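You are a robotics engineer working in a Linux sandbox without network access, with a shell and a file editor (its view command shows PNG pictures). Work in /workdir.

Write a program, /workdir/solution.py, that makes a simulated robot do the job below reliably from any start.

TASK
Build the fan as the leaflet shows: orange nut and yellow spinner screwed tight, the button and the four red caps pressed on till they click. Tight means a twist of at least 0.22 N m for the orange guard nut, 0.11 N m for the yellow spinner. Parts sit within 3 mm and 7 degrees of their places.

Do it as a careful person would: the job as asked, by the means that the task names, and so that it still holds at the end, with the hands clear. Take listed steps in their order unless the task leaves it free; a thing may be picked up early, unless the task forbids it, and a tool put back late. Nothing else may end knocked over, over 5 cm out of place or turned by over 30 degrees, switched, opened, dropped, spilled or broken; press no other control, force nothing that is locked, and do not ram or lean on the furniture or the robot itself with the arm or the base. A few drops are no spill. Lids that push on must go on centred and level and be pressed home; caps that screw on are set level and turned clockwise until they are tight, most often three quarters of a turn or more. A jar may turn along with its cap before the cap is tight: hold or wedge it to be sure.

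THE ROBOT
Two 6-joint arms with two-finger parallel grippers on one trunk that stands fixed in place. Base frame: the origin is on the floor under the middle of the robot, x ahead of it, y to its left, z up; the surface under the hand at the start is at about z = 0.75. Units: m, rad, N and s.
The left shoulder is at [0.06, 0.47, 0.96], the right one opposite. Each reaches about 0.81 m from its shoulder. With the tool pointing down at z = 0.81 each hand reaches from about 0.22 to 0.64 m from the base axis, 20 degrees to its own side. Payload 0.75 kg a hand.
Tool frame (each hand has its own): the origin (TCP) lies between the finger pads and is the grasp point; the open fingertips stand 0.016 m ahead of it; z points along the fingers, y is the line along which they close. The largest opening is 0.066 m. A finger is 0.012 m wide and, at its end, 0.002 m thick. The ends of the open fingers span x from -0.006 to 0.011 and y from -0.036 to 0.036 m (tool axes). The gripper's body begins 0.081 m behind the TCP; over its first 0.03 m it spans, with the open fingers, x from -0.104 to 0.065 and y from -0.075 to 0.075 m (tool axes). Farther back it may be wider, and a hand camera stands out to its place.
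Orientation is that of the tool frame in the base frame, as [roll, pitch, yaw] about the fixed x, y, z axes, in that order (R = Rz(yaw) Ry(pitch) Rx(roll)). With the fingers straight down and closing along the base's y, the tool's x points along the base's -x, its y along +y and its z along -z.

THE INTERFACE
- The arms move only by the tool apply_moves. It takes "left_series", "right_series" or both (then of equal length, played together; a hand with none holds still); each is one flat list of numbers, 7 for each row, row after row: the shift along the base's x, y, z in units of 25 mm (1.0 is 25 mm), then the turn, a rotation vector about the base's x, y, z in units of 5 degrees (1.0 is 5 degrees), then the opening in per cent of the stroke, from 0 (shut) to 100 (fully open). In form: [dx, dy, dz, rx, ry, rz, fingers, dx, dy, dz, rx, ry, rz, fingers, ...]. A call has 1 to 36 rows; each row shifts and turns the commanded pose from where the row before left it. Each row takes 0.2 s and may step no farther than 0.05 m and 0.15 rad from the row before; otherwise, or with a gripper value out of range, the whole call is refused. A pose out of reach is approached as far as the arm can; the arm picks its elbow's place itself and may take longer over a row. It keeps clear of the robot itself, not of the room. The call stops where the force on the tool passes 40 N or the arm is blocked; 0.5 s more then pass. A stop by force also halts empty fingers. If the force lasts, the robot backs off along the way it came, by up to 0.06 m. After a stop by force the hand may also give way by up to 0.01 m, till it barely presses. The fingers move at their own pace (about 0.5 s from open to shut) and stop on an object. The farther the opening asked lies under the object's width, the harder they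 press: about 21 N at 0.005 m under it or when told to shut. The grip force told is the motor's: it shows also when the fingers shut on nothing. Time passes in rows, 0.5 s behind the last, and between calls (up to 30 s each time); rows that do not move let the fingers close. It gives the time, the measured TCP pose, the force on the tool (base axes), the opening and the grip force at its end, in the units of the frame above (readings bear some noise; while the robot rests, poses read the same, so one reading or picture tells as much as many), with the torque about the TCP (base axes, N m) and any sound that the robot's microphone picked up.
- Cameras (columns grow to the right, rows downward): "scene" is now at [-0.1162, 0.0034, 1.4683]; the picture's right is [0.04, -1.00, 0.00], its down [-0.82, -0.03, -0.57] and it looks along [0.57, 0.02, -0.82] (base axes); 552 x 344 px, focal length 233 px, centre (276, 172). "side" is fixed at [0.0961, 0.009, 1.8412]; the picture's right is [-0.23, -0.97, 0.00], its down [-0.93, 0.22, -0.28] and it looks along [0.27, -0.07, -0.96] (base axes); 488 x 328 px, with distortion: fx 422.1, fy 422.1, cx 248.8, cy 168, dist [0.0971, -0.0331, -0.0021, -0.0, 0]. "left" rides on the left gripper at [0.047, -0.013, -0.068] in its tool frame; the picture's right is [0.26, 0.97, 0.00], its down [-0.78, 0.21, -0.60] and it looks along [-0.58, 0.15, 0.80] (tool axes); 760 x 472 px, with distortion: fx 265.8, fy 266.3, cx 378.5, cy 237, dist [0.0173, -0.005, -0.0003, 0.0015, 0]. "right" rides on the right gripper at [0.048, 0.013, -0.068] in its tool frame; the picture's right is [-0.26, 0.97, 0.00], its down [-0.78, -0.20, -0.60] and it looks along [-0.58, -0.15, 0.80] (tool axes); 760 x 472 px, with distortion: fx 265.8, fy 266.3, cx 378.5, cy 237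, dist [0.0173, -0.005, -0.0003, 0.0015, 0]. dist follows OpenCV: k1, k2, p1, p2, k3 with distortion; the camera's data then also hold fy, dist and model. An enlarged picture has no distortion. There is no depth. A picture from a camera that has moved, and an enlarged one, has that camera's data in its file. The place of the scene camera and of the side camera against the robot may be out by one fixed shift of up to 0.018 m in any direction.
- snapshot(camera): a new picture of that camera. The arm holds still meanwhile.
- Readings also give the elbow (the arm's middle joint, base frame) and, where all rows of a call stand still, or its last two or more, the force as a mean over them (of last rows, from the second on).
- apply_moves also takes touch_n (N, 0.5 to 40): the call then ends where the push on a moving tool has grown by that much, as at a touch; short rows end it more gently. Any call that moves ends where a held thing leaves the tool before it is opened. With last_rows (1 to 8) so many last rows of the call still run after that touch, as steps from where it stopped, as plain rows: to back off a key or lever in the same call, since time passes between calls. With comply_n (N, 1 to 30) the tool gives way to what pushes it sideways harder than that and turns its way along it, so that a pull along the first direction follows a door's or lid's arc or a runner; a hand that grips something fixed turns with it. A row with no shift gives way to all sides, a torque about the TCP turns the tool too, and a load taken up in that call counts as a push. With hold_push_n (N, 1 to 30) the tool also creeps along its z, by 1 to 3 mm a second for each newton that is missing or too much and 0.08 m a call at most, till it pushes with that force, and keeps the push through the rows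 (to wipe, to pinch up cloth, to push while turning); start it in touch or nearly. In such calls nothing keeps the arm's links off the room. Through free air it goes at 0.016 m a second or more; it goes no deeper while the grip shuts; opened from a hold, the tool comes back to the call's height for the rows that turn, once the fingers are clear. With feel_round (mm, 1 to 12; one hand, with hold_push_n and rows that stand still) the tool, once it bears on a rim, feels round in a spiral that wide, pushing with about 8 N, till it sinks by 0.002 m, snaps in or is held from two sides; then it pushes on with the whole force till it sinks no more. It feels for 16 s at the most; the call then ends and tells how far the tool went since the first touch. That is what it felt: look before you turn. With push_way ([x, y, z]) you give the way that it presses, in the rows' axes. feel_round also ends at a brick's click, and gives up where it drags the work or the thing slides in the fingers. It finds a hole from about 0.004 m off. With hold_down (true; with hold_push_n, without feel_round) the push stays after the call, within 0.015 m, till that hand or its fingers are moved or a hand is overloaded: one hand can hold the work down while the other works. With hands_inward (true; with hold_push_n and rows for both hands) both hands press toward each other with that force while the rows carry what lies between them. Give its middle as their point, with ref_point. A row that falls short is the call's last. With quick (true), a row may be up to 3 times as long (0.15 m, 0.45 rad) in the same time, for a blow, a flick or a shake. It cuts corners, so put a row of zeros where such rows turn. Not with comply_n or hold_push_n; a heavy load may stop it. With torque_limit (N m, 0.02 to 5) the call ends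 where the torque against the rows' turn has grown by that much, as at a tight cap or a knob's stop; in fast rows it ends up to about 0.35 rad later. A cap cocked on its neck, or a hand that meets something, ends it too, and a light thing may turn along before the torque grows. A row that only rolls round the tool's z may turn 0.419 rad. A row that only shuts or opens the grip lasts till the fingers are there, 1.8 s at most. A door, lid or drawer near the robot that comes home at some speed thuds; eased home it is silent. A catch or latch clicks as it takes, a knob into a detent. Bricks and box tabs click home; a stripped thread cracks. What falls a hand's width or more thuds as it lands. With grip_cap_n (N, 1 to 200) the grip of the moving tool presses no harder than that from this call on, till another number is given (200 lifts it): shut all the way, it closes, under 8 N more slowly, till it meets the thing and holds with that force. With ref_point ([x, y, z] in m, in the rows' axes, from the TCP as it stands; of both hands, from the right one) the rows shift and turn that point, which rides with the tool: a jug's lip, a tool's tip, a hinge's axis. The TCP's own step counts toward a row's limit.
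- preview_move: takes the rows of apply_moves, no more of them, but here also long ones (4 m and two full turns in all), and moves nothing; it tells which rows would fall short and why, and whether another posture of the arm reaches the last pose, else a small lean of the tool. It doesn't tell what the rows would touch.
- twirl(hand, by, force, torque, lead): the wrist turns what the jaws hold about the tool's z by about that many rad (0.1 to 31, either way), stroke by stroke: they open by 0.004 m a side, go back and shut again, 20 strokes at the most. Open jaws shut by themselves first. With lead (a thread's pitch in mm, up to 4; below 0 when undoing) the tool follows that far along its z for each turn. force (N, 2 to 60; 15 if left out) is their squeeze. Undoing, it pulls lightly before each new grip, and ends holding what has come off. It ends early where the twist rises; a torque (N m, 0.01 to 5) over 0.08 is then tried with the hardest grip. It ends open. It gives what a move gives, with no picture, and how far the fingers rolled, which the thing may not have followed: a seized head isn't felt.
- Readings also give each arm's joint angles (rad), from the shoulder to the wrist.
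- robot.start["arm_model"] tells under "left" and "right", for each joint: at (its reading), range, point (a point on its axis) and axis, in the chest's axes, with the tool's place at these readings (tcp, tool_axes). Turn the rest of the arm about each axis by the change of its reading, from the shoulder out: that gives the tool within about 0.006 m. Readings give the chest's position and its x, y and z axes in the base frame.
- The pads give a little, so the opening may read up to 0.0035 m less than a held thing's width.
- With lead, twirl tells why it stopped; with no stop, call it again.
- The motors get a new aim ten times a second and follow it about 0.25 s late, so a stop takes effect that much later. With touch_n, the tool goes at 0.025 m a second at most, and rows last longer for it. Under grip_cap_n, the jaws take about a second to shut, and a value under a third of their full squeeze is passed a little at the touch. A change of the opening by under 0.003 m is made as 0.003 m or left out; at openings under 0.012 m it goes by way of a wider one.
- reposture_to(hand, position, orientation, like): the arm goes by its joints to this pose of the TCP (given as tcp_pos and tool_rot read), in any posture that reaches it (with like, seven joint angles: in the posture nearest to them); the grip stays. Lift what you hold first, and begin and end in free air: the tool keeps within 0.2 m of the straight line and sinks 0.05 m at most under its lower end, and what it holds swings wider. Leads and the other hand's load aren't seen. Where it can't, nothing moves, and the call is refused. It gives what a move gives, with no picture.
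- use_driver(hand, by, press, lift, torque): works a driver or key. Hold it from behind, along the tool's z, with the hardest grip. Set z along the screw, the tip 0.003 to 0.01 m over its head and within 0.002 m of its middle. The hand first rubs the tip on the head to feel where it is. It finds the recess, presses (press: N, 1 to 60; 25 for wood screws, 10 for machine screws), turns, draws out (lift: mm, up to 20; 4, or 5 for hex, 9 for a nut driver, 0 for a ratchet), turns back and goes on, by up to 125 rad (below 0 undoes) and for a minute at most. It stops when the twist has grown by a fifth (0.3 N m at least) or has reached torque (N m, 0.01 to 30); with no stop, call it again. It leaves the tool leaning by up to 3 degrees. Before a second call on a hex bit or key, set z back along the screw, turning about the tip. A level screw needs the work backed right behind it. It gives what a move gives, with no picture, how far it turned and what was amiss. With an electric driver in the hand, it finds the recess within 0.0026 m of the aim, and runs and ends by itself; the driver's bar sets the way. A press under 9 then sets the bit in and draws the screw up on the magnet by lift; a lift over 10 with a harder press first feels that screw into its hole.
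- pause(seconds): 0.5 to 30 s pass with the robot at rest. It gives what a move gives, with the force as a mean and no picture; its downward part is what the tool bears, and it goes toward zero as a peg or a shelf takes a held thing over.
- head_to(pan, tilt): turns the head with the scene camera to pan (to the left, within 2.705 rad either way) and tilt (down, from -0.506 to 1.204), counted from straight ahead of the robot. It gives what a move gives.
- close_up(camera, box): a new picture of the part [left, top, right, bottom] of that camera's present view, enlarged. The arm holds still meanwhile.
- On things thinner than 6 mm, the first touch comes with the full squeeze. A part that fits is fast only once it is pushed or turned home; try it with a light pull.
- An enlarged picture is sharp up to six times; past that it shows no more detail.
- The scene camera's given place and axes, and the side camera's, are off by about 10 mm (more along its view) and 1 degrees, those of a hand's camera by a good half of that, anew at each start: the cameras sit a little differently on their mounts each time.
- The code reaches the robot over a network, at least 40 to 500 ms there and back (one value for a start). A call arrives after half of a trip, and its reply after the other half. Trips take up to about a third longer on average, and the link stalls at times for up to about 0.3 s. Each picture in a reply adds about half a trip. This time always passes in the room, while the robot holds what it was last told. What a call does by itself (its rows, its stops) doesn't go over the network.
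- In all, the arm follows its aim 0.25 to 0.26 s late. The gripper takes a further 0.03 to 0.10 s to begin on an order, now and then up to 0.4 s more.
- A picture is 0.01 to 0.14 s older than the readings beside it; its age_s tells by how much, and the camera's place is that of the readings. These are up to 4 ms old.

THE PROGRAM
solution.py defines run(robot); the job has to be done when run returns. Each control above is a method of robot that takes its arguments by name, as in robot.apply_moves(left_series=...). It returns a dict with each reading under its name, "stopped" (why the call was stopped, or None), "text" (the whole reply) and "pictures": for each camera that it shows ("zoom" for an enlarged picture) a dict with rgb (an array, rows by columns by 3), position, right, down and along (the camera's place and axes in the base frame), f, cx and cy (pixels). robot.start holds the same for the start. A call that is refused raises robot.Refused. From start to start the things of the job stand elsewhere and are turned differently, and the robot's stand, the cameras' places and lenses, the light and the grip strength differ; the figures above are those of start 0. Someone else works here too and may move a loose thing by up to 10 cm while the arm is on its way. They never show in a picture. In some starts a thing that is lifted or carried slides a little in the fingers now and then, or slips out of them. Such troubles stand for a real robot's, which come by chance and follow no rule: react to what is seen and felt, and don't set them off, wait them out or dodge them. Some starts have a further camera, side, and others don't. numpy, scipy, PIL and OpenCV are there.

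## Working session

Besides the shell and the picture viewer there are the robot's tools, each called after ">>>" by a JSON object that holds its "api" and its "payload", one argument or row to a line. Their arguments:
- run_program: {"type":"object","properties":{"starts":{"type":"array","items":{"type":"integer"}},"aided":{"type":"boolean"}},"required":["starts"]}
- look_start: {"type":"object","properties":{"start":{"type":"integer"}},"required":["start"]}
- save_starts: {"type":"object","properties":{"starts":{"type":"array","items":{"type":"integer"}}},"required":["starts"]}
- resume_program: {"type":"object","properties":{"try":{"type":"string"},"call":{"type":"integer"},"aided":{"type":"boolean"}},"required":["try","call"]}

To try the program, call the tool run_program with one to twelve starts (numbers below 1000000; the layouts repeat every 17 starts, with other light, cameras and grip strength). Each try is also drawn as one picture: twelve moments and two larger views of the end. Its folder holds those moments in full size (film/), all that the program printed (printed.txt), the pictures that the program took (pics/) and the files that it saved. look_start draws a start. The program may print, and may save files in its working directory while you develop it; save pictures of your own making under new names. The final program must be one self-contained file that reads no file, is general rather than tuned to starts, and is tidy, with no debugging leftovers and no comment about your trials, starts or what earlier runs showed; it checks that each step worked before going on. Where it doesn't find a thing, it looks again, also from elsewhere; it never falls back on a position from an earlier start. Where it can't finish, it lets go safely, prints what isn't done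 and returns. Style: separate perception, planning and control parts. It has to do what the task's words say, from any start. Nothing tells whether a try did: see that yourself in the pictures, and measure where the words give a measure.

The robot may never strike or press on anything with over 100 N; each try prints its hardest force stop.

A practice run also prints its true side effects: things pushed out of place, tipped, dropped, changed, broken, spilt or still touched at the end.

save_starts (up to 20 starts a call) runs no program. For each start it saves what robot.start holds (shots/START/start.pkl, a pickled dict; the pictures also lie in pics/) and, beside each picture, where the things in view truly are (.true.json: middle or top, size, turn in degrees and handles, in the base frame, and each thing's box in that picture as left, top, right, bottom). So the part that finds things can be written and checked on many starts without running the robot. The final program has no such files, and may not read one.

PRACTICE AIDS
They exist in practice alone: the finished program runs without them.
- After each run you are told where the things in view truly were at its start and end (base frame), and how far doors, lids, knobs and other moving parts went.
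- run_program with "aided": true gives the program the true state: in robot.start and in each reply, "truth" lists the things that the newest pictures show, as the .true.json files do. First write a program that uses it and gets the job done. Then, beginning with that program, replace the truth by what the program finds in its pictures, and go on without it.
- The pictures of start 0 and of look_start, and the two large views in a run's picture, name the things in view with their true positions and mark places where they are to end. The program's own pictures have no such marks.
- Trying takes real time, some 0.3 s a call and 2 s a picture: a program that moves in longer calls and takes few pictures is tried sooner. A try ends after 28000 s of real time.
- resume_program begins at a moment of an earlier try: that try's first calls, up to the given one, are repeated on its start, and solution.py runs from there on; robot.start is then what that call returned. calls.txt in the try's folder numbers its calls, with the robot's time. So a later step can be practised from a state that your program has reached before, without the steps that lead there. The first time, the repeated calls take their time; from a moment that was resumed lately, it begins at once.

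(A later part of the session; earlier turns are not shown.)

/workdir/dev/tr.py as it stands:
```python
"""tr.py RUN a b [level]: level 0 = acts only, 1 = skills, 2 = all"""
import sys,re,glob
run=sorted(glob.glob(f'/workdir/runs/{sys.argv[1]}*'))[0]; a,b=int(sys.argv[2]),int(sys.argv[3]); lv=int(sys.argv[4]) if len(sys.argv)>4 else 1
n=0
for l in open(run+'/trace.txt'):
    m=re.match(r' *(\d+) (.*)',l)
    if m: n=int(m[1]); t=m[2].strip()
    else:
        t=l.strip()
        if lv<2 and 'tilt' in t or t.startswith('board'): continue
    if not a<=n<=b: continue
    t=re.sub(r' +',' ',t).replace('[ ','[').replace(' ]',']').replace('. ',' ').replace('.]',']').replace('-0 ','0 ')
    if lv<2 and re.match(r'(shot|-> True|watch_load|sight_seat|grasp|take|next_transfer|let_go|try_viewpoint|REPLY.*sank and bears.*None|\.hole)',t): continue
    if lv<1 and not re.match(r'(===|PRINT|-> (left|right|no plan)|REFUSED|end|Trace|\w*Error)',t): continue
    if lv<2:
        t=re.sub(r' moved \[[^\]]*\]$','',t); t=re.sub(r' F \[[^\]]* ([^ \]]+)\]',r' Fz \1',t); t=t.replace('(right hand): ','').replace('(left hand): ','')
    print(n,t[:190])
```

View /workdir/tmp/m.png

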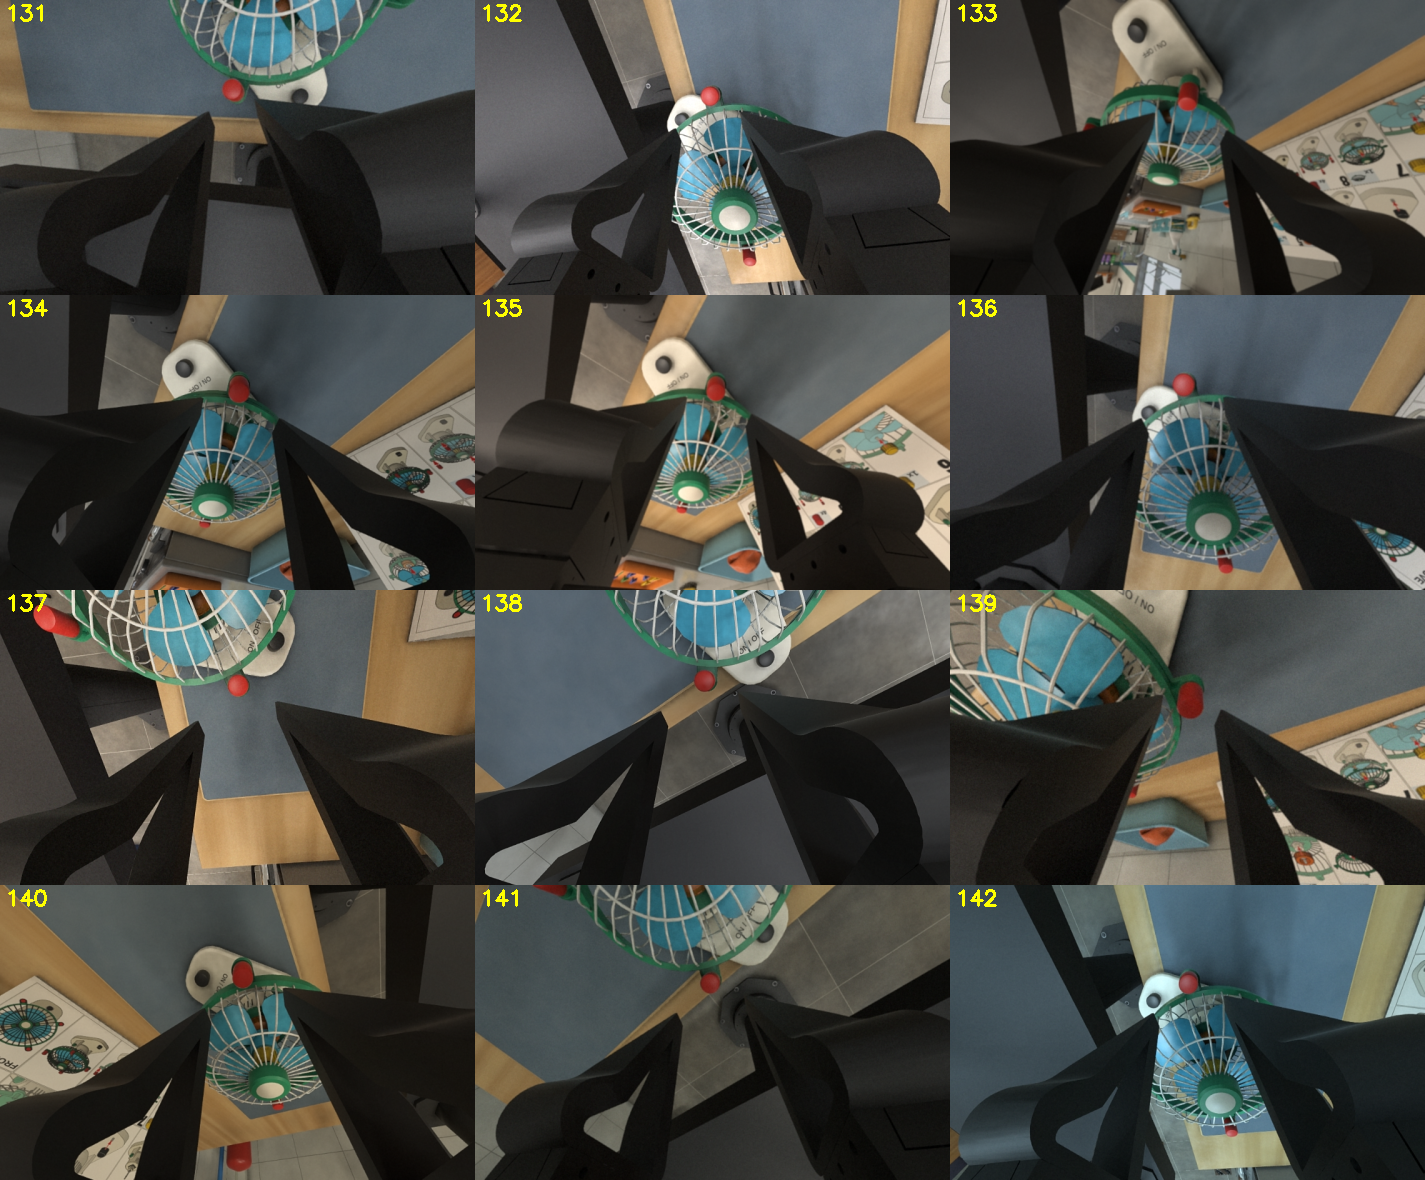

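View /workdir/runs/084_start141/film.png

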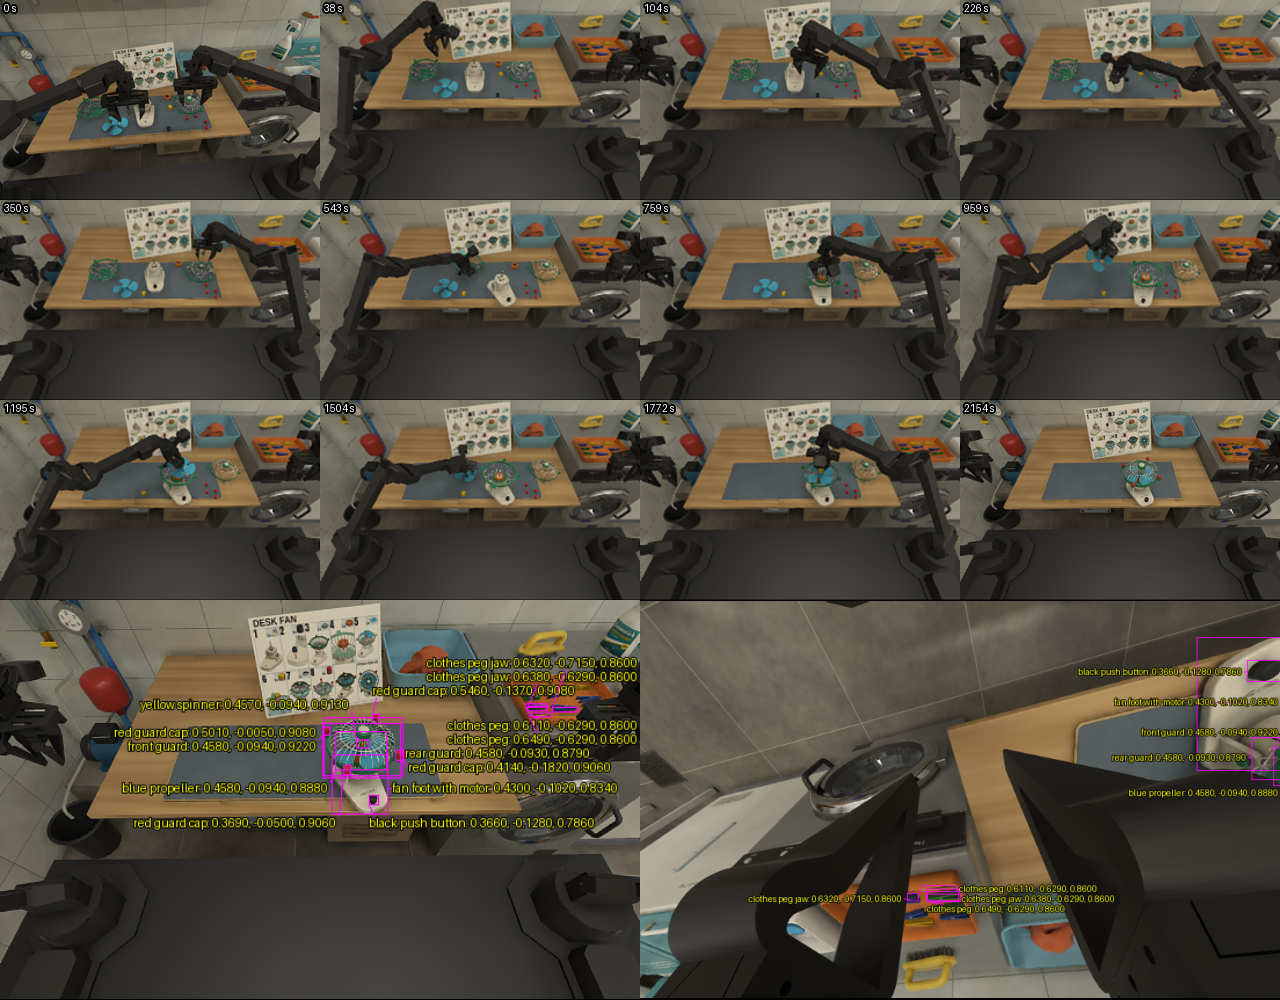

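```bash
cd /workdir && cat src/j_station.py
```

```text
# ======================================================================================
# Planning: where to build the fan
# ======================================================================================

EDGE_MARGIN = 68 * MM       # how far inside the board's edge the shaft has to stay
SCREW_LOOK = 25 * MM        # how high over its grip the hand looks at a part that it is going to screw on
HANDLE_COSTS = {FOOT: 0, NUT: 10, SPINNER: 30}      # drawing the fan by a part that is screwed on may loosen that


def screwing_pose(chain, step, foot_place, wrist=0.0):
    """The tool right over a part on the shaft, its fingertips clear of what the part comes down on."""
    point = apply(foot_place, step.home[:3, 3] + (6 * MM + FINGER_SECTIONS[-1, 0]) * UP)
    return pose(point, facing(heading(point - chain.shoulder) - wrist)) @ pose([-1 * MM, 0, 0])


def screwing_cost(chain, step, foot_place):
    """What it costs an arm to screw a part on. It wants reach to spare, since the fan shifts a little in the work."""
    tool = screwing_pose(chain, step, foot_place)
    return float(chain.strain(tool) + 15 * shortfall(chain.spare(tool), 45 * MM) ** 2)


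def least_screwing_cost(chains, step, foot_place):
    return min(screwing_cost(chain, step, foot_place) for chain in chains.values()) if step.twist else 0.0


def brink_cost(world, station):
    """A cost for a station near the board's edge, over which the fan may creep or tip while it is worked on."""
    return 45 * float(shortfall(-world.beyond_board(station[:3, 3]), 100 * MM)) ** 3


def waypoints(start, end, count):
    return [nudged(start, difference(end, start) * share) for share in np.linspace(0, 1, count)]


def stands_at(world, station):
    motion = difference(station, world.foot.place)
    return length(motion[:3]) < 12 * MM and length(motion[3:]) < 6 * DEG


def lane_to(world, station):
    """Points that the foot's sole sweeps on its way to a station."""
    sole = FOOT.cloud[FOOT.cloud[:, 2] < 6 * MM][::8]
    return np.vstack([apply(place, sole) for place in waypoints(world.foot.place, station, 6)])


def in_the_way(world, station):
    if stands_at(world, station):
        return []
    lane = cKDTree(lane_to(world, station)[:, :2])
    return [part for part in world.loose if lane.query(part.place[:2, 3])[0] < part.kind.radius + 15 * MM]


def station_cost(chains, world, station, picks):
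    """An estimate of what it costs to do the steps that are left with the foot at a station."""
    steps = world.steps_left
    cost = brink_cost(world, station) + sum(least_screwing_cost(chains, step, station) for step in steps)
    blocking, unused = in_the_way(world, station) if np.isfinite(cost) else [], list(world.loose)
    for step in steps:
        if not np.isfinite(cost):
            break
        seats, options = {side: seat_costs_by_way(chain, step, station) for side, chain in chains.items()}, {}
        for part in (part for part in unused if part.kind is step.kind):
            fetcher = min(chains, key=lambda side: length(part.place[:3, 3] - chains[side].shoulder))
            relays = [seats[side].min() + RELAY_COST * (1 + 2 * (side != fetcher) + (part.kind not in SMALL))
                      for side in chains]
            overhung = length((part.place - station)[:2, 3]) < 0.14 + part.kind.radius / 2 and step not in STEPS[:2]
            direct = [(picks[side, part] + seats[side]).min() for side in chains]
            options[part] = min(relays if overhung or part in blocking else relays + direct)
        if options:
            part = min(options, key=options.get)
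            cost += options[part]
            unused.remove(part)
    motion = difference(station, world.foot.place)
    return cost + RELAY_COST * (not stands_at(world, station)) + 6 * length(motion[:3]) + 2 * length(motion[3:])


def is_trapped(chains, world, part):
    """Whether no hand can get at a loose part."""
    tools, obstacles = part.place @ holds_of(part.kind)[1], Obstacles(world)
    return all(np.isinf(pick_costs(chain, part.kind, tools, obstacles)).all() for chain in chains.values())


def likely_stations(chains, world):
    """Places for the foot that promise well, with the estimates of their costs; its present place comes first."""
    here, reach = world.foot.place, BOARD_HALF - EDGE_MARGIN
    fanless = world.with_foot_at(lifted(here, -1.0))
    obstacles = Obstacles(fanless)
    picks = {(side, part): pick_costs(chain, part.kind, part.place @ holds_of(part.kind)[1], obstacles).min(1)
             for side, chain in chains.items() for part in world.loose}
    trapped = [part for part in world.loose if is_trapped(chains, world, part) > is_trapped(chains, fanless, part)]
    grid = np.stack(np.meshgrid(np.linspace(-1, 1, 13), np.linspace(-1, 1, 45), [0]), -1).reshape(-1, 3)
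    points = [point for point in apply(world.board, grid * np.r_[reach, 0]) if length(point - here[:3, 3]) < 0.3]
    turns = np.arange(-2, 3) * 18 * DEG if handle_of(world).kind is FOOT else [0.0]
    stations = [pose(point, rot_z(heading(here[:3, 0]) + turn)) for point in points for turn in turns]
    likely = [(station_cost(chains, world, here, picks), here)]
    options = [(station_cost(chains, world, station, picks), station) for station in stations]
    for cost, station in sorted(options, key=lambda option: option[0]):
        if len(likely) == 9 or not np.isfinite(cost):
            break
        if (all(length(difference(station, other) * [1, 1, 1, 0, 0, 0.05]) > 35 * MM for _, other in likely[1:])
                and not any(part in in_the_way(world, station) or is_trapped(chains, world.with_foot_at(station), part)
                            for part in trapped)):
            likely.append((cost, station))
    return likely


def handle_of(world):
    """The part by which the fan can be drawn along, if there is one."""
    last = world.fan[-1]
    return world.foot if last.kind in (FOOT, BUTTON, REAR) else last if last.kind in (NUT, SPINNER) else None


def plan_drag(chains, world, station):
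    """How to draw the fan to a station, or else as far towards it as one hold allows."""
    handle = handle_of(world)
    kind, (tilts, holds) = handle.kind, holds_of(handle.kind)
    obstacles, here = Obstacles(world), world.foot.place
    tools = handle.place @ holds
    starts = {side: pick_costs(chain, kind, tools[:, :, None], obstacles)[..., 0] + tilt_cost(tilts)[:, None]
              for side, chain in chains.items()}
    for share in (1.0, 0.7, 0.5, 0.3):
        motion, plans = nudged(here, difference(station, here) * share) @ inverse(here), []
        for side, chain in chains.items():
            costs = starts[side] + chain.strain(lifted(motion @ tools, 25 * MM)) + chain.strain(lifted(tools, 25 * MM))
            costs[np.abs(chain.solve(motion @ tools) - chain.solve(tools)).max(-1) > 2] = np.inf
            best = np.unravel_index(np.argmin(costs), costs.shape)
            plans.append(Transfer(costs[best] + HANDLE_COSTS[kind], side, handle, holds[best], motion @ handle.place))
        if cheapest(plans).part:
            return cheapest(plans)
    return NO_TRANSFER


def plan_clearing(chains, world, station):
    """A relay for a part that is in the foot's way or hard to fit from where it is; none when nothing is left."""
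    blocking, lane = in_the_way(world, station), [lane_to(world, station)]
    for part in sorted(world.loose, key=lambda part: part.kind.radius):
        cost = np.inf if part in blocking else Prospect(chains, world, part, station).cost(part.place)
        if cost > RELAY_COST:
            plan = (plan_relay if np.isfinite(cost) else plan_fetching)(chains, world, part, station, lane)
            if plan.cost + 1 < cost:
                return plan
    return NO_TRANSFER


def plan_next(chains, world, station):
    """The next transfer of the job. Parts are laid out before the rear guard goes on and before the fan is moved."""
    step, there = world.steps_left[0], stands_at(world, station)
    station = world.foot.place if there else station
    parts = [part for part in world.loose if part.kind is step.kind]
    fitting = plan_fitting(chains, world, parts, step)
    if step.kind is BUTTON and fitting.cost < 2.5:
        return fitting
    if step.kind is REAR or not there:
        plan = plan_clearing(chains, world, station)
        if plan.part:
            return plan
    if not there:
        return NO_TRANSFER if in_the_way(world, station) else plan_drag(chains, world, station)
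    if fitting.cost < 2 * RELAY_COST:
        return fitting
    relay = cheapest(plan_fetching(chains, world, part, station) for part in parts)
    return relay if relay.cost + RELAY_COST < fitting.cost else fitting


def rehearse(chains, world, station, limit):
    """Plans the rest of the job on a copy of the world. Gives its cost, in which steps left undone weigh heavily."""
    world, cost = world.copy(), brink_cost(world, station)
    while world.steps_left and cost < limit:
        plan = plan_next(chains, world, station)
        if not plan.part:
            break
        if plan.step:
            plan.part.place = world.seat(plan.step)
            world.fit(plan.part, plan.step)
            cost += least_screwing_cost(chains, plan.step, world.foot.place)
        elif plan.part in world.fan:
            world.move_fan(plan.spot @ inverse(plan.part.place))
        else:
            plan.part.place = settled(plan.part.kind, plan.spot)
        cost += plan.cost if plan.step else RELAY_COST + plan.cost / 2
    return cost + 100 * len(world.steps_left)


def plan_station(chains, world):
    """Where the foot should stand for the rest of the job, which may be where it is."""
    best, least = world.foot.place, np.inf
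    for estimate, station in likely_stations(chains, world) if handle_of(world) else []:
        if estimate < least:
            cost = rehearse(chains, world, station, min(least, 100))
            if cost < least:
                best, least = station, cost
    return best
```

```bash
cd /workdir && cat dev/tight.py; python dev/tight.py 083_start120 083_start121 083_start122 083_start123 083_start124 083_start125 2>&1 | tail -40; grep -n "def screw" -A75 src/m_skills.py | head -170
```

```text
exec(open('/workdir/dev/rep.py').read())
for name in sys.argv[1:]:
    r=Run(name); C=r.L['calls']; out=name[-7:]; seq=[]; total=0; idles=[]
    def tw(rep,s):
        R=Rotation.from_euler('xyz',rep[s+'_tool_rot']).as_matrix(); return -R[:,2]@rep[s+'_torque']
    for i,(n,k,rep) in enumerate(C):
        s=next((s for s in ('left','right') if s+'_series' in k),None)
        if not s: continue
        rows=np.array(k[s+'_series']).reshape(-1,7); roll=-rows[:,5].sum()*5*DEG
        pure=np.abs(rows[:,:3]).max()==0 and abs(roll)>.02
        if pure and rows[0,6]==0:
            total+=roll
            if 'torque_limit' in k:
                if rep['stopped']: out+=' STOP@%d'%(i+1)
            else: seq.append(tw(rep,s))
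        elif pure and abs(roll-.15)<.01: idles.append(tw(rep,s))
        elif not pure and np.abs(rows[:,:3]).max()>0 and seq and seq[-1]-np.median(idles)>.2:
            out+='\n   %d total %.1f idle %.2f last %s'%(i+1,total,np.median(idles),' '.join('%.0f'%(100*(x-np.median(idles))) for x in seq[-14:])); seq=[]; total=0; idles=[]
    print(out)
tart120
   351 total 38.4 idle 0.08 last 11 7 15 14 16 17 21 20 25 25 25 30 36 37
   400 total 0.1 idle 0.12 last 32 46 41
   543 total 37.8 idle 0.09 last 3 0 4 2 5 7 16 16 16 18 11 12 20 23
tart121
   517 total 42.8 idle 0.10 last 13 10 11 12 13 24 21 26 24 29 34 33 41 41
   739 total 37.9 idle 0.09 last 4 0 -0 2 4 6 13 16 16 17 19 20 21 22
tart122
   405 total 39.0 idle 0.07 last 9 16 13 15 14 14 23 22 25 30 32 36 35 36
   580 total 37.5 idle 0.07 last 3 -0 4 4 3 12 11 14 12 14 17 18 25 22
tart123
   435 total 39.2 idle 0.08 last 6 6 18 18 15 16 22 25 24 29 32 34 37 39
   575 total 38.4 idle 0.08 last 1 3 -0 3 3 6 14 18 17 18 15 14 22 22
tart124
   494 total 39.5 idle 0.13 last 13 12 16 15 8 19 20 22 21 26 30 10 36 38
   834 total 37.8 idle 0.12 last 3 1 7 -1 4 11 7 9 11 7 3 22 19 22
tart125
   331 total 38.5 idle 0.10 last 0 12 13 19 19 19 24 22 27 29 33 31 38 42
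   504 total 37.7 idle 0.08 last 0 5 4 2 4 4 11 15 11 15 15 16 23 20
321:    def screw_on(self, step):
322-        """Runs a part down its thread in quick strokes, and then tightens it."""
323-        place = self.world.foot.place
324-        arm = min(self.arms.values(), key=lambda arm: (screwing_cost(arm.chain, step, place),
325-                                                       length(place[:3, 3] - arm.chain.shoulder)))
326-        goal, idles = self.centre_over(arm, step), []
327-        for _ in range(MOST_STROKES):
328-            arm.roll(0.15)
329-            idles.append(arm.twist)
330-            arm.shut()
331-            if not arm.holds(step.kind):
332-                raise Setback(f"the fingers shut to {arm.opening / MM:.0f} mm on the {step.kind.name}")
333-            self.strokes += 1
334-            if self.strokes <= FREE_STROKES:
335-                if not arm.spin(STROKE, 0.6 * step.twist):
336-                    self.strokes = FREE_STROKES
337-                    arm.ease()
338-            elif self.tighten(arm, step, np.median(idles)):
339-                self.fastened += 1
340-                return self.let_go(arm, GRIPS[step.kind].wide)
341-            arm.open_to(GRIPS[step.kind].wide)
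342-            arm.roll(WOUND_BACK - arm.angles[5])
343-            miss = arm.miss(goal)
344-            if length(miss[:2]) > 3.5 * MM or abs(miss[2]) > 2.5 * MM:
345-                goal = self.centre_over(arm, step, goal)
346-        raise Setback(f"the {step.kind.name} does not come tight")
347-
348-    def push_on(self, step):
349-        """Presses a part on with the shut fingertips."""
350-        part, clicks = self.world.fitted[step], self.link.clicks
351-        plan = plan_push(self.chains, self.world, step)
352-        if not plan.part:
353-            raise Setback(f"the top of the {step.kind.name} cannot be reached")
354-        arm = self.arms[plan.side]
355-        self.travel(arm, arm.chain.drawn_in(lifted(self.world.seat(step) @ plan.hold, 30 * MM)), GRIPS[step.kind].wide)
356-        self.find_fan(self.look(arm, around(step.kind, part.place)))
357-        goal = self.world.seat(step) @ plan.hold
358-        arm.shut()
359-        arm.approach(lifted(goal, step.rest + 2 * MM))
360-        self.press(arm, step, clicks)
361-        self.fastened += 1 + (self.link.clicks > clicks)
362-        arm.move(arm.chain.drawn_in(lifted(arm.tool, 30 * MM)))
363-        arm.open_to(GRIPS[step.kind].wide)
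```

```bash
cd /workdir && cat runs/083_start124/printed.txt | cut -c1-220 | head -120
```

```text
313 Setback: the rear guard is not on its seat.
553 Setback: the left arm stopped: out of reach.
644 Setback: the propeller does not go onto its seat.
1049 The fan is built.
calls 1049 cpu 134 wall 1600
```

```bash
cd /workdir && sed -n 1,320p src/m_skills.py
```

```text
# ======================================================================================
# Control: handling the parts
# ======================================================================================

SEATING_TURNS = np.array([0, 1, -1, 0, 2, -2]) * DEG     # how the front guard is turned from try to try
WOUND_BACK, STROKE = -2.75, 5.2     # the wrist's angle before a stroke of screwing, and the stroke
HARDEST_DRAG = 32                   # the force reading, joint friction included, at which a hold on the fan is given up
FREE_STROKES, MOST_STROKES = 7, 12   # a thread runs free for a little over six turns


@dataclass
class Load:
    """A part in a hand."""
    arm: Arm
    part: Part
    held: np.ndarray        # its pose in the tool frame
    plan: Transfer

    @property
    def kind(self):
        return self.part.kind

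    @property
    def place(self):
        return self.arm.tool @ self.held

    @property
    def cloud(self):
        return apply(self.held, self.kind.cloud[::3])


class Hands(Crew):
    """The single actions of the job. Each one checks its result and raises a Setback if that is amiss."""
    load = None
    mislaid = None      # the step whose part has left the hand on its way to its seat
    pending = None      # the step whose part is on its seat but has not yet been seen to be home
    strokes = 0         # how many strokes of screwing it has had
    tugs = 0            # how often the fan has been drawn along by a part that is screwed on
    fastened = 0        # 1 once that part has been pressed or screwed on, more if it needs nothing else for sure

    def find_fan(self, shot, load=(), world=None):
        if not locate_fan(shot, world or self.world, load):
            raise Setback("the fan is not where it was")

    def find_again(self, arm, part):
        """Measures a part from close by. Tells whether it lies as it was thought to."""
        world, before = self.world, part.place
        shot = self.look(arm, around(part.kind, part.place, 20 * MM))
        if part in world.fan:
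            self.find_fan(shot)
        else:
            part.place = refind(shot, world, part)
            if part.place is None:
                world.forget(part)
                raise Setback(f"the {part.kind.name} is not where it was")
        part.inspected &= is_near(part.kind, part.place, before, 30 * DEG)
        return is_near(part.kind, part.place, before, 8 * DEG)

    def inspect(self, part):
        """Looks closely at a small part that does not stand upright, to see how it rests and which end is which."""
        for _ in range(2):
            axis = part.place[:3, 2] if abs(part.place[2, 2]) < 0.5 else None
            if self.find_again(self.bring_eye_to(part, axis), part) or tilt_of(part.place) < 1:
                break
        part.inspected = True

    def grasp(self, plan):
        """Shuts a hand on a part. If the part turns out to lie otherwise, it only notes that and gives False."""
        arm, part = self.arms[plan.side], plan.part
        self.travel(arm, backed(part.place @ plan.hold, LOOK_BACK), GRIPS[part.kind].wide)
        if not self.find_again(arm, part):
            return False
        goal = part.place @ plan.hold
        if arm.approach(goal, way=goal[:3, 2]) > 3 * MM:
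            raise Setback(f"the fingers did not get round the {part.kind.name}")
        if arm.resistance(goal[:3, 2]) > 8:
            arm.ease()
        arm.shut()
        if not arm.holds(part.kind):
            raise Setback(f"the fingers shut to {arm.opening / MM:.0f} mm on the {part.kind.name}")
        return True

    def take(self, plan):
        """Lifts a part and measures how it lies in the hand."""
        if not self.grasp(plan):
            return False
        arm, part = self.arms[plan.side], plan.part
        held = inverse(arm.tool) @ part.place
        held = shifted(held, [0, inverse(plan.hold)[1, 3] - held[1, 3], 0])
        self.world.forget(part)
        self.load = Load(arm, part, held, plan)
        self.lift_clear()
        self.watch_load()
        return True

    def lift_clear(self):
        """Raises the part in the hand straight up, off the board or out of whatever it stands in."""
        load, arm, cloud = self.load, self.load.arm, self.world.cloud()
        around_it = cloud[np.linalg.norm(cloud[:, :2] - load.place[:2, 3], axis=1) < load.kind.radius + 3 * MM]
        height = max(45 * MM, around_it[:, 2].max(initial=0) + 12 * MM - load.place[2, 3])
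        start = arm.tool
        arm.move(lifted(start, 15 * MM), 0.3)
        if arm.resistance(UP) > 9.5 and arm.miss(start)[2] > -5 * MM:
            self.mislaid = load.plan.step
            self.let_go(arm, GRIPS[load.kind].loose)
            raise Setback(f"the {load.kind.name} is stuck")
        arm.move(arm.chain.drawn_in(lifted(start, min(height, 90 * MM))))

    def watch_load(self, *subjects):
        """Checks that the part is still in the hand and measures how it lies there."""
        load = self.load
        if not load.arm.holds(load.kind):
            raise Setback(f"the {load.kind.name} has slipped out of the fingers")
        shot = self.look(load.arm, np.vstack([around(load.kind, load.place, 8 * MM), *subjects]))
        held = held_pose(shot, load.kind, load.held, self.world.parts)
        if held is None:
            raise Setback(f"the {load.kind.name} does not show in the hand")
        load.held, load.part.place = held, shot.tool @ held
        return shot

    def carry(self, place):
        load = self.load
        self.travel(load.arm, load.arm.chain.drawn_in(place @ inverse(load.held)), load=load.cloud)

    def let_go(self, arm, opening):
        """Opens the fingers and draws them off the part."""
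        with contextlib.suppress(Setback):
            arm.ease()
        arm.open_to(opening)
        self.load = None
        arm.move(backed(arm.tool, 20 * MM), 0.3)
        arm.move(arm.chain.drawn_in(backed(arm.tool, LOOK_BACK - 20 * MM)))

    def set_down(self, spot, hold):
        """Leaves the part in the hand at a spot on the board."""
        load = self.load
        arm, part = load.arm, load.part
        self.travel(arm, arm.chain.drawn_in(lifted(spot @ hold, 35 * MM)), load=load.cloud)
        self.watch_load()
        goal = plan_lowering(arm.chain, self.world, load.kind, spot, hold, load.held)
        arm.approach(lifted(goal, 4 * MM), load.held[:3, 3])
        arm.push(2)
        part.place = settled(part.kind, load.place)
        self.let_go(arm, max(GRIPS[part.kind].wide, plan_release(self.world, part, arm.tool)))
        self.world.loose.append(part)
        self.find_again(arm, part)

    def drag(self, plan):
        """Draws the fan along the board, taking some of its weight so that its feet slide."""
        before = plan.part.place
        if not self.grasp(plan):
            return
        for step, part in self.world.fitted.items():
            if part is plan.part:       # a part that has served as a handle is tightened again
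                self.expect(step)
                self.strokes, self.tugs = FREE_STROKES, self.tugs + 1
        arm = self.arms[plan.side]
        start = arm.tool
        goal = plan.spot @ inverse(before) @ start
        try:
            for _ in range(7):
                if arm.miss(start)[2] > -4 * MM:
                    arm.nudge(np.r_[7 * MM * UP, 0, 0, 0])
            for tool in waypoints(start, goal, int(length(arm.miss(goal)) / (15 * MM)) + 3)[1:] + [goal]:
                step = difference(lifted(tool, 4 * MM * (arm.resistance(UP) < 10)), arm.tool)
                arm.nudge(step * min(1, 25 * MM / length(step[:3])))
                if not arm.holds(plan.part.kind):
                    raise Setback("the fan has slipped out of the fingers")
                if length(arm.reading("ft_force")) > HARDEST_DRAG:
                    arm.chain.failed.append(arm.tool)
                    break
        finally:
            motion = difference(arm.tool, start) * [1, 1, 0, 0, 0, 1]
            self.world.move_fan(nudged(plan.part.place, motion) @ inverse(plan.part.place))
        self.let_go(arm, GRIPS[plan.part.kind].wide)
        self.find_fan(self.look(arm))

    def sight_seat(self, step):
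        """Measures the part in the hand, in pictures that also show its seat."""
        return self.watch_load(around(CAP, lifted(self.world.seat(step), max(0.0, step.entry - CAP.height))))

    def choose_turn(self, step):
        turn = plan_seating(self.load.arm.chain, self.world, step, self.load.held)
        if turn is None:
            raise Setback(f"the {step.kind.name} cannot be brought to its seat as it lies in the hand")
        return turn

    def hand_at_seat(self, step, turn):
        return self.world.seat(step) @ turn @ inverse(self.load.held)

    def look_at_seat(self, step, turn):
        """Measures the part in the hand and its seat together. Gives the hand's pose for the part's home."""
        shot = self.sight_seat(step)
        if step.kind in SMALL:
            locate_fan(shot, self.world, [self.load.part])
        elif step.kind is not FRONT:    # from close by it hides the rear guard
            track_fan(shot, self.world, 4 * MM, [self.load.part])
        return self.hand_at_seat(step, turn)

    def insert(self, step, turn):
        """Lowers the part in the hand onto its seat. Tells whether it has gone on."""
        arm, point, clicks = self.load.arm, self.load.held[:3, 3], self.link.clicks
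        arm.approach(lifted(self.hand_at_seat(step, turn), step.entry + HOVER), point)
        goal, point = self.look_at_seat(step, turn), self.load.held[:3, 3]
        if angle_between(goal[:3, 2], arm.tool[:3, 2]) > 2.5 * DEG:
            arm.move(lifted(goal, step.entry + HOVER + 5 * MM), 0.3)
        arm.creep(lifted(goal, step.entry + 2 * MM), point, onward=True)
        if step.kind is REAR:
            if arm.creep(lifted(goal, -1.5 * MM), point, press=7 * MM) < 6 * MM:
                arm.shuffle(self.world.foot.place)
        elif step.kind is PROPELLER:
            arm.push(step.push, 3.0)
            if -arm.miss(goal, point)[2] > step.entry / 2:
                arm.feel_in(step.push)
        else:
            arm.feel_in(step.push)
        if self.link.clicks > clicks:
            return True
        arm.ease()
        if step.kind in SMALL:
            goal, point = self.look_at_seat(step, turn), self.load.held[:3, 3]
        miss = arm.miss(goal, point)
        return (-miss[2] < (step.entry + step.rest) / 2 and tilt_of(self.load.place) < 15 * DEG
                and length(miss[:2]) < (3 * MM if step.kind in SMALL else 8 * MM))

    def press(self, arm, step, clicks):
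        """Pushes down ever harder until there are more clicks than this."""
        for extra in (2, 6):
            if self.link.clicks == clicks:
                arm.push(step.push + extra, 2.4)

    def bring_home(self, step):
        """Puts the part in the hand on its seat, clicks it on if it clicks, and lets go."""
        load, world = self.load, self.world
        arm, clicks = load.arm, self.link.clicks
        self.carry(lifted(world.seat(step) @ self.choose_turn(step), step.over + FIRST_LOOK))
        if not locate_fan(self.sight_seat(step), world, [load.part]) and step.kind is not FRONT:
            arm.chain.failed.append(arm.tool)
            raise Setback("the fan is not where it was")
        turn = self.choose_turn(step)
        for twist in turns_about_z(SEATING_TURNS if step.kind is FRONT else np.zeros(3)):
            self.carry(lifted(world.seat(step) @ turn, step.over + FIRST_LOOK))
            before = load.held
            if self.insert(step, turn @ twist):
                break
            if step.kind in SMALL and not is_near(step.kind, load.held, before, 10 * DEG):
                raise Setback(f"the {step.kind.name} has tipped in the fingers")
            self.lift_clear()
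        else:
            arm.chain.failed.append(arm.tool)
            raise Setback(f"the {step.kind.name} does not go onto its seat")
        if step.clicks:
            self.press(arm, step, clicks)
        load.part.place = load.place if step.kind is PROPELLER else load.place @ inverse(turn)
        opening = plan_release(world, load.part, arm.tool)
        world.fit(load.part, step)
        self.expect(step, step.clicks and self.link.clicks > clicks)
        self.let_go(arm, opening)

    def expect(self, step, clicked=False):
        """Notes that a step's part is to be looked at on its seat."""
        self.pending, self.strokes, self.fastened = step, 0, 2 * (clicked or not step.rest)

    def error_on_seat(self, arm, step):
        """Measures a fitted part. Gives its pose in the frame of its home, or None if it does not show there."""
        part, below = self.world.fitted[step], self.world.up_to(step)
        shot, before = self.look(arm, around(step.kind, part.place, 15 * MM)), below.foot.place
        if not locate_fan(shot, below, [part]):
            return None
        part.place = below.foot.place @ inverse(before) @ part.place
        place = seated_pose(shot, below, step, part.place)
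        part.place = part.place if place is None else place
        return None if place is None else inverse(below.seat(step)) @ place

    def height_on_seat(self, step):
        """How high over its home a fitted part sits; None if it is off its seat, and then it counts as loose again."""
        part, seen = self.world.fitted[step], False
        for eye in (self.eye_on, self.bring_eye_to):
            error = self.error_on_seat(eye(part), step)
            seen |= error is not None
            if error is not None and (is_seated(step, error) or self.fastened and step.rest):
                if step.kind is REAR:
                    self.world.centre_under_guard()
                return error[2, 3]
        self.world.loose += [part] * seen
        del self.world.fitted[step]
        return None

    def centre_over(self, arm, step, earlier=None):
        """Brings the open fingers down around a part on the shaft, with the wrist wound back. Gives that pose.

        The strokes draw the fan under the hand, so the hand keeps towards an earlier pose lest the fan wander.
        """
        goal = screwing_pose(arm.chain, step, self.world.foot.place, WOUND_BACK)
        self.travel(arm, arm.chain.drawn_in(lifted(goal, SCREW_LOOK)), GRIPS[step.kind].wide)
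        self.find_fan(self.look(arm, around(step.kind, self.world.fitted[step].place, 15 * MM)))
        goal = screwing_pose(arm.chain, step, self.world.foot.place, WOUND_BACK)
        if earlier is not None:
            back = (earlier - goal)[:3, 3] * [1, 1, 0]
            goal = shifted(goal, back * 3 * MM / max(3 * MM, length(back)))
        if arm.approach(goal) > 3 * MM:
            raise Setback(f"the fingers did not get round the {step.kind.name}")
        arm.ease()
        return goal

    def tighten(self, arm, step, idle):
        """One stroke in small steps, given the twist that the wrist shows when idle. Tells whether the part is tight.

        The readings are noisy, so medians count. A slightly lower twist that lasts will do, as the fingers may slip.
        """
        twists, free = [0.0] * 16, False
        while arm.angles[5] < WOUND_BACK + STROKE:
            arm.roll(0.15 if free else 0.03)
            twists.append(arm.twist - idle)
            free = max(twists[-2:]) < 0.08
            if np.median(twists[-3:]) > step.twist or np.median(twists[-16:]) > 0.82 * step.twist:
                return True
        return False
```

```bash
cd /workdir && python dev/tr.py 083_start124 480 720 0 2>&1 | cut -c1-200 | head -90
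```

```text
497 === act 14 cpu 100 wall 997
499 === act 15 cpu 100 wall 999
499 -> left propeller [476.6 211.1 757.2] tilt 0.0 yaw -2.5 err [6.6 -3.9 0.2] tilt 0 tilt 38 cost 3.3 step 3 (4s)
553 PRINT Setback: the left arm stopped: out of reach.
556 === act 16 cpu 106 wall 1060
568 === act 17 cpu 107 wall 1072
573 -> left propeller [591.6 73.8 756.9] tilt 0.3 yaw -77.2 err [5.5 -4.3 -0.1] tilt 0 tilt -38 cost 3.8 step 3
644 PRINT Setback: the propeller does not go onto its seat.
647 === act 18 cpu 109 wall 1184
660 === act 19 cpu 109 wall 1197
665 -> left propeller [593.1 94.2 757.5] tilt 0.2 yaw -64.2 err [5.1 -5.8 0.5] tilt 0 tilt 33 cost 2.2 step 3 (3s)
696 === act 20 cpu 114 wall 1234
697 === act 21 cpu 115 wall 1235
697 -> left spinner [432.3 101.5 757.8] tilt 0.0 yaw 45.1 err [5.3 -5.5 0.3] tilt 0 tilt 33 cost 2.2 step 4
```

```bash
cd /workdir && cat src/n_job.py; cat src/d_kin.py
```

```text
# ======================================================================================
# Control: the job
# ======================================================================================

MOST_ACTIONS = 70
MOST_SETBACKS = 16
MOST_TUGS = 3


class Job(Hands):
    """Works through the leaflet, and picks up again after setbacks."""

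    def __init__(self, robot):
        super().__init__(robot)
        self.station = None         # where the fan is to be built
        self.surveyed = False

    @property
    def undone(self):
        return [self.pending] * bool(self.pending) + (self.world.steps_left if self.world else STEPS)

    def next_transfer(self):
        world, kind = self.world, self.world.steps_left[0].kind
        if not any(part.kind is kind for part in world.loose):
            raise Setback(f"the {kind.name} is nowhere to be seen")
        if self.station is not None and (stands_at(world, self.station) or not world.on_fan(REAR)):
            plan = plan_next(self.chains, world, self.station)
            if plan.part:
                return plan
        self.station = plan_station(self.chains, world) if self.tugs < MOST_TUGS else world.foot.place
        plan = plan_next(self.chains, world, self.station)
        if not plan.part:
            raise Setback(f"no way is found to fit the {kind.name}")
        return plan

    def secure(self, step):
        """Looks at a part on its seat, and screws or presses it home if it is not there yet."""
        height = self.height_on_seat(step)
        if height is None:
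            self.pending = None
            raise Setback(f"the {step.kind.name} is not on its seat")
        if self.fastened > (height > 2.5 * MM):
            self.pending = None
        elif step.twist:
            self.screw_on(step)
        else:
            self.push_on(step)

    def take_stock(self):
        """Finds everything afresh. A part may have dropped onto its seat or onto something, or been jolted off it."""
        world, shots = self.world, self.survey()
        step, self.mislaid, self.surveyed = self.mislaid, None, True
        if step and step.kind in missing_kinds(world):
            world.fit(Part(step.kind, lifted(world.seat(step), step.rest)), step)
            return self.expect(step)
        if missing_kinds(world):
            self.seek_strays(shots)
        for step in list(world.fitted)[-1:]:
            if not step.rest and not self.pending:
                self.expect(step)

    def act(self):
        """Does the next thing that is due."""
        if self.load:
            return self.put_back()
        if not self.surveyed:
            self.take_stock()
        if self.pending:
            return self.secure(self.pending)
        for part in self.world.loose:
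            if part.kind in SMALL and tilt_of(part.place) > 6 * DEG and not part.inspected:
                return self.inspect(part)
        plan = self.next_transfer()
        if plan.part in self.world.fan:
            self.drag(plan)
        elif self.take(plan):
            if plan.step:
                self.bring_home(plan.step)
            else:
                self.set_down(plan.spot, plan.hold)

    def put_back(self):
        """Leaves the part in the hand on the board, or on whatever is under it if there is no way to the board."""
        load = self.load
        self.surveyed = False
        plan = plan_unloading(load.arm.chain, self.world, load.plan)
        try:
            if plan.part:
                self.set_down(plan.spot, plan.hold)
        finally:
            if self.load:
                load.arm.push(2, MOST_ROWS * ROW_TIME)
                self.let_go(load.arm, FULL_OPENING)

    def recover(self):
        """Frees the hands from whatever they were at."""
        self.surveyed = False
        if self.load and not self.load.arm.holds(self.load.kind):
            self.mislaid, self.load = self.load.plan.step, None
        obstacles = Obstacles(self.world)
        for arm in self.arms.values():
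            with contextlib.suppress(Setback):
                if self.load and arm is self.load.arm:
                    arm.ease()
                    self.lift_clear()
                elif obstacles.room(arm.chain, arm.tool, arm.opening) < 10 * MM:
                    self.let_go(arm, min(FULL_OPENING, arm.opening + 8 * MM))

    def work(self):
        setbacks = []
        for _ in range(MOST_ACTIONS):
            if not self.undone or len(setbacks) > MOST_SETBACKS:
                break
            try:
                self.act()
            except (Setback, ValueError) as setback:    # the latter comes of a fit or a plan that has no solution
                print(f"Setback: {setback}.")
                if str(setback) in setbacks[-2:]:       # it is tried in another way next
                    for arm in self.arms.values():
                        arm.chain.failed.append(arm.tool)
                setbacks.append(str(setback))
                self.recover()

    def finish(self):
        """Leaves nothing in the hands and takes them clear of the work."""
        with contextlib.suppress(Setback):
            if self.load:
                self.put_back()
        self.recover()
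        for arm in self.arms.values():
            with contextlib.suppress(Setback):
                self.park(arm)


def run(robot):
    job = Job(robot)
    try:
        job.begin()
        job.work()
    except Setback as setback:
        print(f"Stopped: {setback}.")
    if job.world:
        job.finish()
    if job.undone:
        print("Not done: " + ", ".join(step.kind.name for step in job.undone) + ".")
    else:
        print("The fan is built.")
# ======================================================================================
# Kinematics
# ======================================================================================

DOWN = np.diag([-1.0, 1.0, -1.0])
DECK_EDGE = np.array([0.151, 0.813])        # x and z of the front edge of the deck on which the arms stand
# Balls around the hand that the robot keeps off its deck: x, y and z in the tool frame, and the radius.
HAND_BALLS = np.array([(0, 35, 16, 40), (0, -35, 16, 40), (0, 70, -70, 38), (0, -70, -70, 38), (60, 0, -70, 36),
                       (-80, 0, -100, 57), (0, 0, -170, 66)]) * MM


def facing(yaw, tilt=0.0):
    """A tool rotation: fingers down and leaning by tilt towards the heading yaw, closing across it."""
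    return rot_z(yaw) @ rot_y(-tilt) @ DOWN


def deck_room(tools):
    """How far the hand keeps from the deck at a tool pose, or at each of an array of them."""
    centres = tools[..., ::2, :3] @ HAND_BALLS[:, :3].T + tools[..., ::2, 3:]
    return (np.linalg.norm(np.maximum(centres - DECK_EDGE[:, None], 0), axis=-2) - HAND_BALLS[:, 3]).min(-1)


class Chain:
    """One arm: waist, shoulder, elbow and a three-axis wrist. With all joints at zero it points up."""
    MOVING = [0, 1, 3, 4, 5, 6]

    def __init__(self, start, side):
        model = start["arm_model"][side]
        chest = pose(start["chest position"], np.array(start["chest axes"]).T)
        _, self.shoulder, elbow, _, wrist, _ = apply(chest, np.array(model["point"])[self.MOVING])
        self.errors = np.zeros(6)       # true less read joint angles
        self.failed = []                # tool poses that the arm has failed to get to or to work in
        self.limits = np.array(model["range"])[self.MOVING]
        self.upper, self.fore = length(elbow - self.shoulder), length(wrist - elbow)
        self.hand = length(apply(chest, model["tcp"]) - wrist)
        out = level(heading(wrist - self.shoulder))
        self.crank = np.arctan2((elbow - self.shoulder) @ out, elbow[2] - self.shoulder[2]) - model["at"][1]
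        self.first_tool = chest @ pose(model["tcp"], Rotation.from_matrix(np.array(model["tool_axes"]).T).as_matrix())
        axes = np.array(model["axis"])[self.MOVING] @ chest[:3, :3].T
        self.signs = np.sign(np.sum(axes * self.jacobian(self.solve(self.first_tool))[3:].T, 1))

    def joints(self, q):
        """The places of the elbow and the wrist, for joint angles or for an array of sets of them."""
        waist = rot_z(q[..., 0])
        elbow = self.shoulder + self.upper * (waist @ rot_y(q[..., 1] + self.crank))[..., 2]
        return elbow, elbow + self.fore * (waist @ rot_y(q[..., 1] + q[..., 2]))[..., 2]

    def forward(self, q):
        forearm = rot_z(q[..., 0]) @ rot_y(q[..., 1] + q[..., 2])
        rotation = forearm @ rot_z(q[..., 3]) @ rot_y(q[..., 4]) @ rot_z(q[..., 5])
        return pose(self.joints(q)[1] + self.hand * rotation[..., 2], rotation)

    def jacobian(self, q, point=np.zeros(3)):
        """How each joint shifts a point that rides with the tool, and turns the tool."""
        elbow, wrist = self.joints(q)
        tool, forearm = self.forward(q), rot_z(q[0]) @ rot_y(q[1] + q[2]) @ rot_z(q[3])
        across = level(q[0] + np.pi / 2)
        axes = np.array([UP, across, across, forearm[:, 2], forearm[:, 1], tool[:3, 2]])
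        levers = apply(tool, point) - np.array([self.shoulder, self.shoulder, elbow, wrist, wrist, wrist])
        return np.vstack([np.cross(axes, levers).T, axes.T])

    def lever(self, q):
        """How far out from the shoulder the arm's weight hangs."""
        return (np.mean(self.joints(q), 0) - self.shoulder) @ level(q[0])

    def sag(self, q):
        """How far each joint's aim lies from it under the arm's weight."""
        return np.array([0, -58 * self.lever(q), -11, 0, 0, 0]) * 1e-3

    def slack(self, q):
        """How far friction lets each joint trail its aim."""
        return np.array([4.5, 3 + 30 * abs(self.lever(q)), 6, 3.5, 3, 5]) * 1e-3

    def to_wrist(self, tools):
        return tools[..., :3, 3] - self.hand * tools[..., :3, 2] - self.shoulder

    def spare(self, tools):
        """How much farther the arm could stretch than a tool pose, or each of an array of them, asks."""
        return self.upper + self.fore - np.linalg.norm(self.to_wrist(tools), axis=-1)

    def solve(self, tools):
        """The joint angles for tool poses, elbow up; a pose out of reach gives the stretched arm."""
        x, y, z = np.moveaxis(self.to_wrist(tools), -1, 0)
        waist = np.arctan2(y, x)
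        bend = np.arccos(np.clip((x * x + y * y + z * z - self.upper ** 2 - self.fore ** 2)
                                 / (2 * self.upper * self.fore), -1, 1))
        lean = (np.arctan2(np.hypot(x, y), z)
                - np.arctan2(self.fore * np.sin(bend), self.upper + self.fore * np.cos(bend)))
        cw, sw, cp, sp = np.cos(waist), np.sin(waist), np.cos(lean + bend), np.sin(lean + bend)
        forearm = np.stack([cw * cp, sw * cp, -sp, -sw, cw, 0 * cw, cw * sp, sw * sp, cp], -1)
        w = forearm.reshape(*waist.shape, 3, 3) @ tools[..., :3, :3]
        return np.stack([waist, lean - self.crank, bend + self.crank, np.arctan2(w[..., 1, 2], w[..., 0, 2]),
                         np.arccos(np.clip(w[..., 2, 2], -1, 1)), np.arctan2(w[..., 2, 1], -w[..., 2, 0])], -1)

    def strain(self, tools):
        """A cost for tool poses that grows towards the arm's limits and is infinite beyond them."""
        q, spare, room = self.solve(tools) - self.errors, self.spare(tools), np.array(deck_room(tools))
        near = (room > 0) & (room < 60 * MM) & (spare > 0)
        room[near] = deck_room(self.forward(q[near]))       # the robot goes by its readings
        play = np.minimum(q - self.limits[:, 0], self.limits[:, 1] - q).min(-1)
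        within = (play > 0.05) & (spare > 8 * MM) & (room > 12 * MM) & (q[..., 4] > 0.3) & (np.abs(q[..., 3]) < 2.4)
        cost = (1.5 * shortfall(spare, 40 * MM) ** 2 + 2 * shortfall(play, 0.25) ** 2 + shortfall(room, 30 * MM)
                + 4 * shortfall(q[..., 4], 0.8) ** 2 + 0.35 * q[..., 3] ** 2 + 0.03 * q[..., 5] ** 2)
        for failed in self.failed:
            cost = cost + 10 * shortfall(np.linalg.norm((tools - failed) * [0.1, 0.1, 0.1, 1], axis=(-2, -1)), 70 * MM)
        return np.where(within, cost, np.inf)

    def confined(self, q):
        """Joint angles, kept within the joints' ranges."""
        return np.clip(q - self.errors, self.limits[:, 0] + 0.04, self.limits[:, 1] - 0.04) + self.errors

    def drawn_in(self, tool, spare=12 * MM):
        """A tool pose, brought towards the shoulder as far as the reach asks."""
        while self.spare(tool) < spare and length(self.to_wrist(tool)[:2]) > 0.1:
            tool = shifted(tool, -3 * MM * level(heading(self.to_wrist(tool))))
        return tool
```

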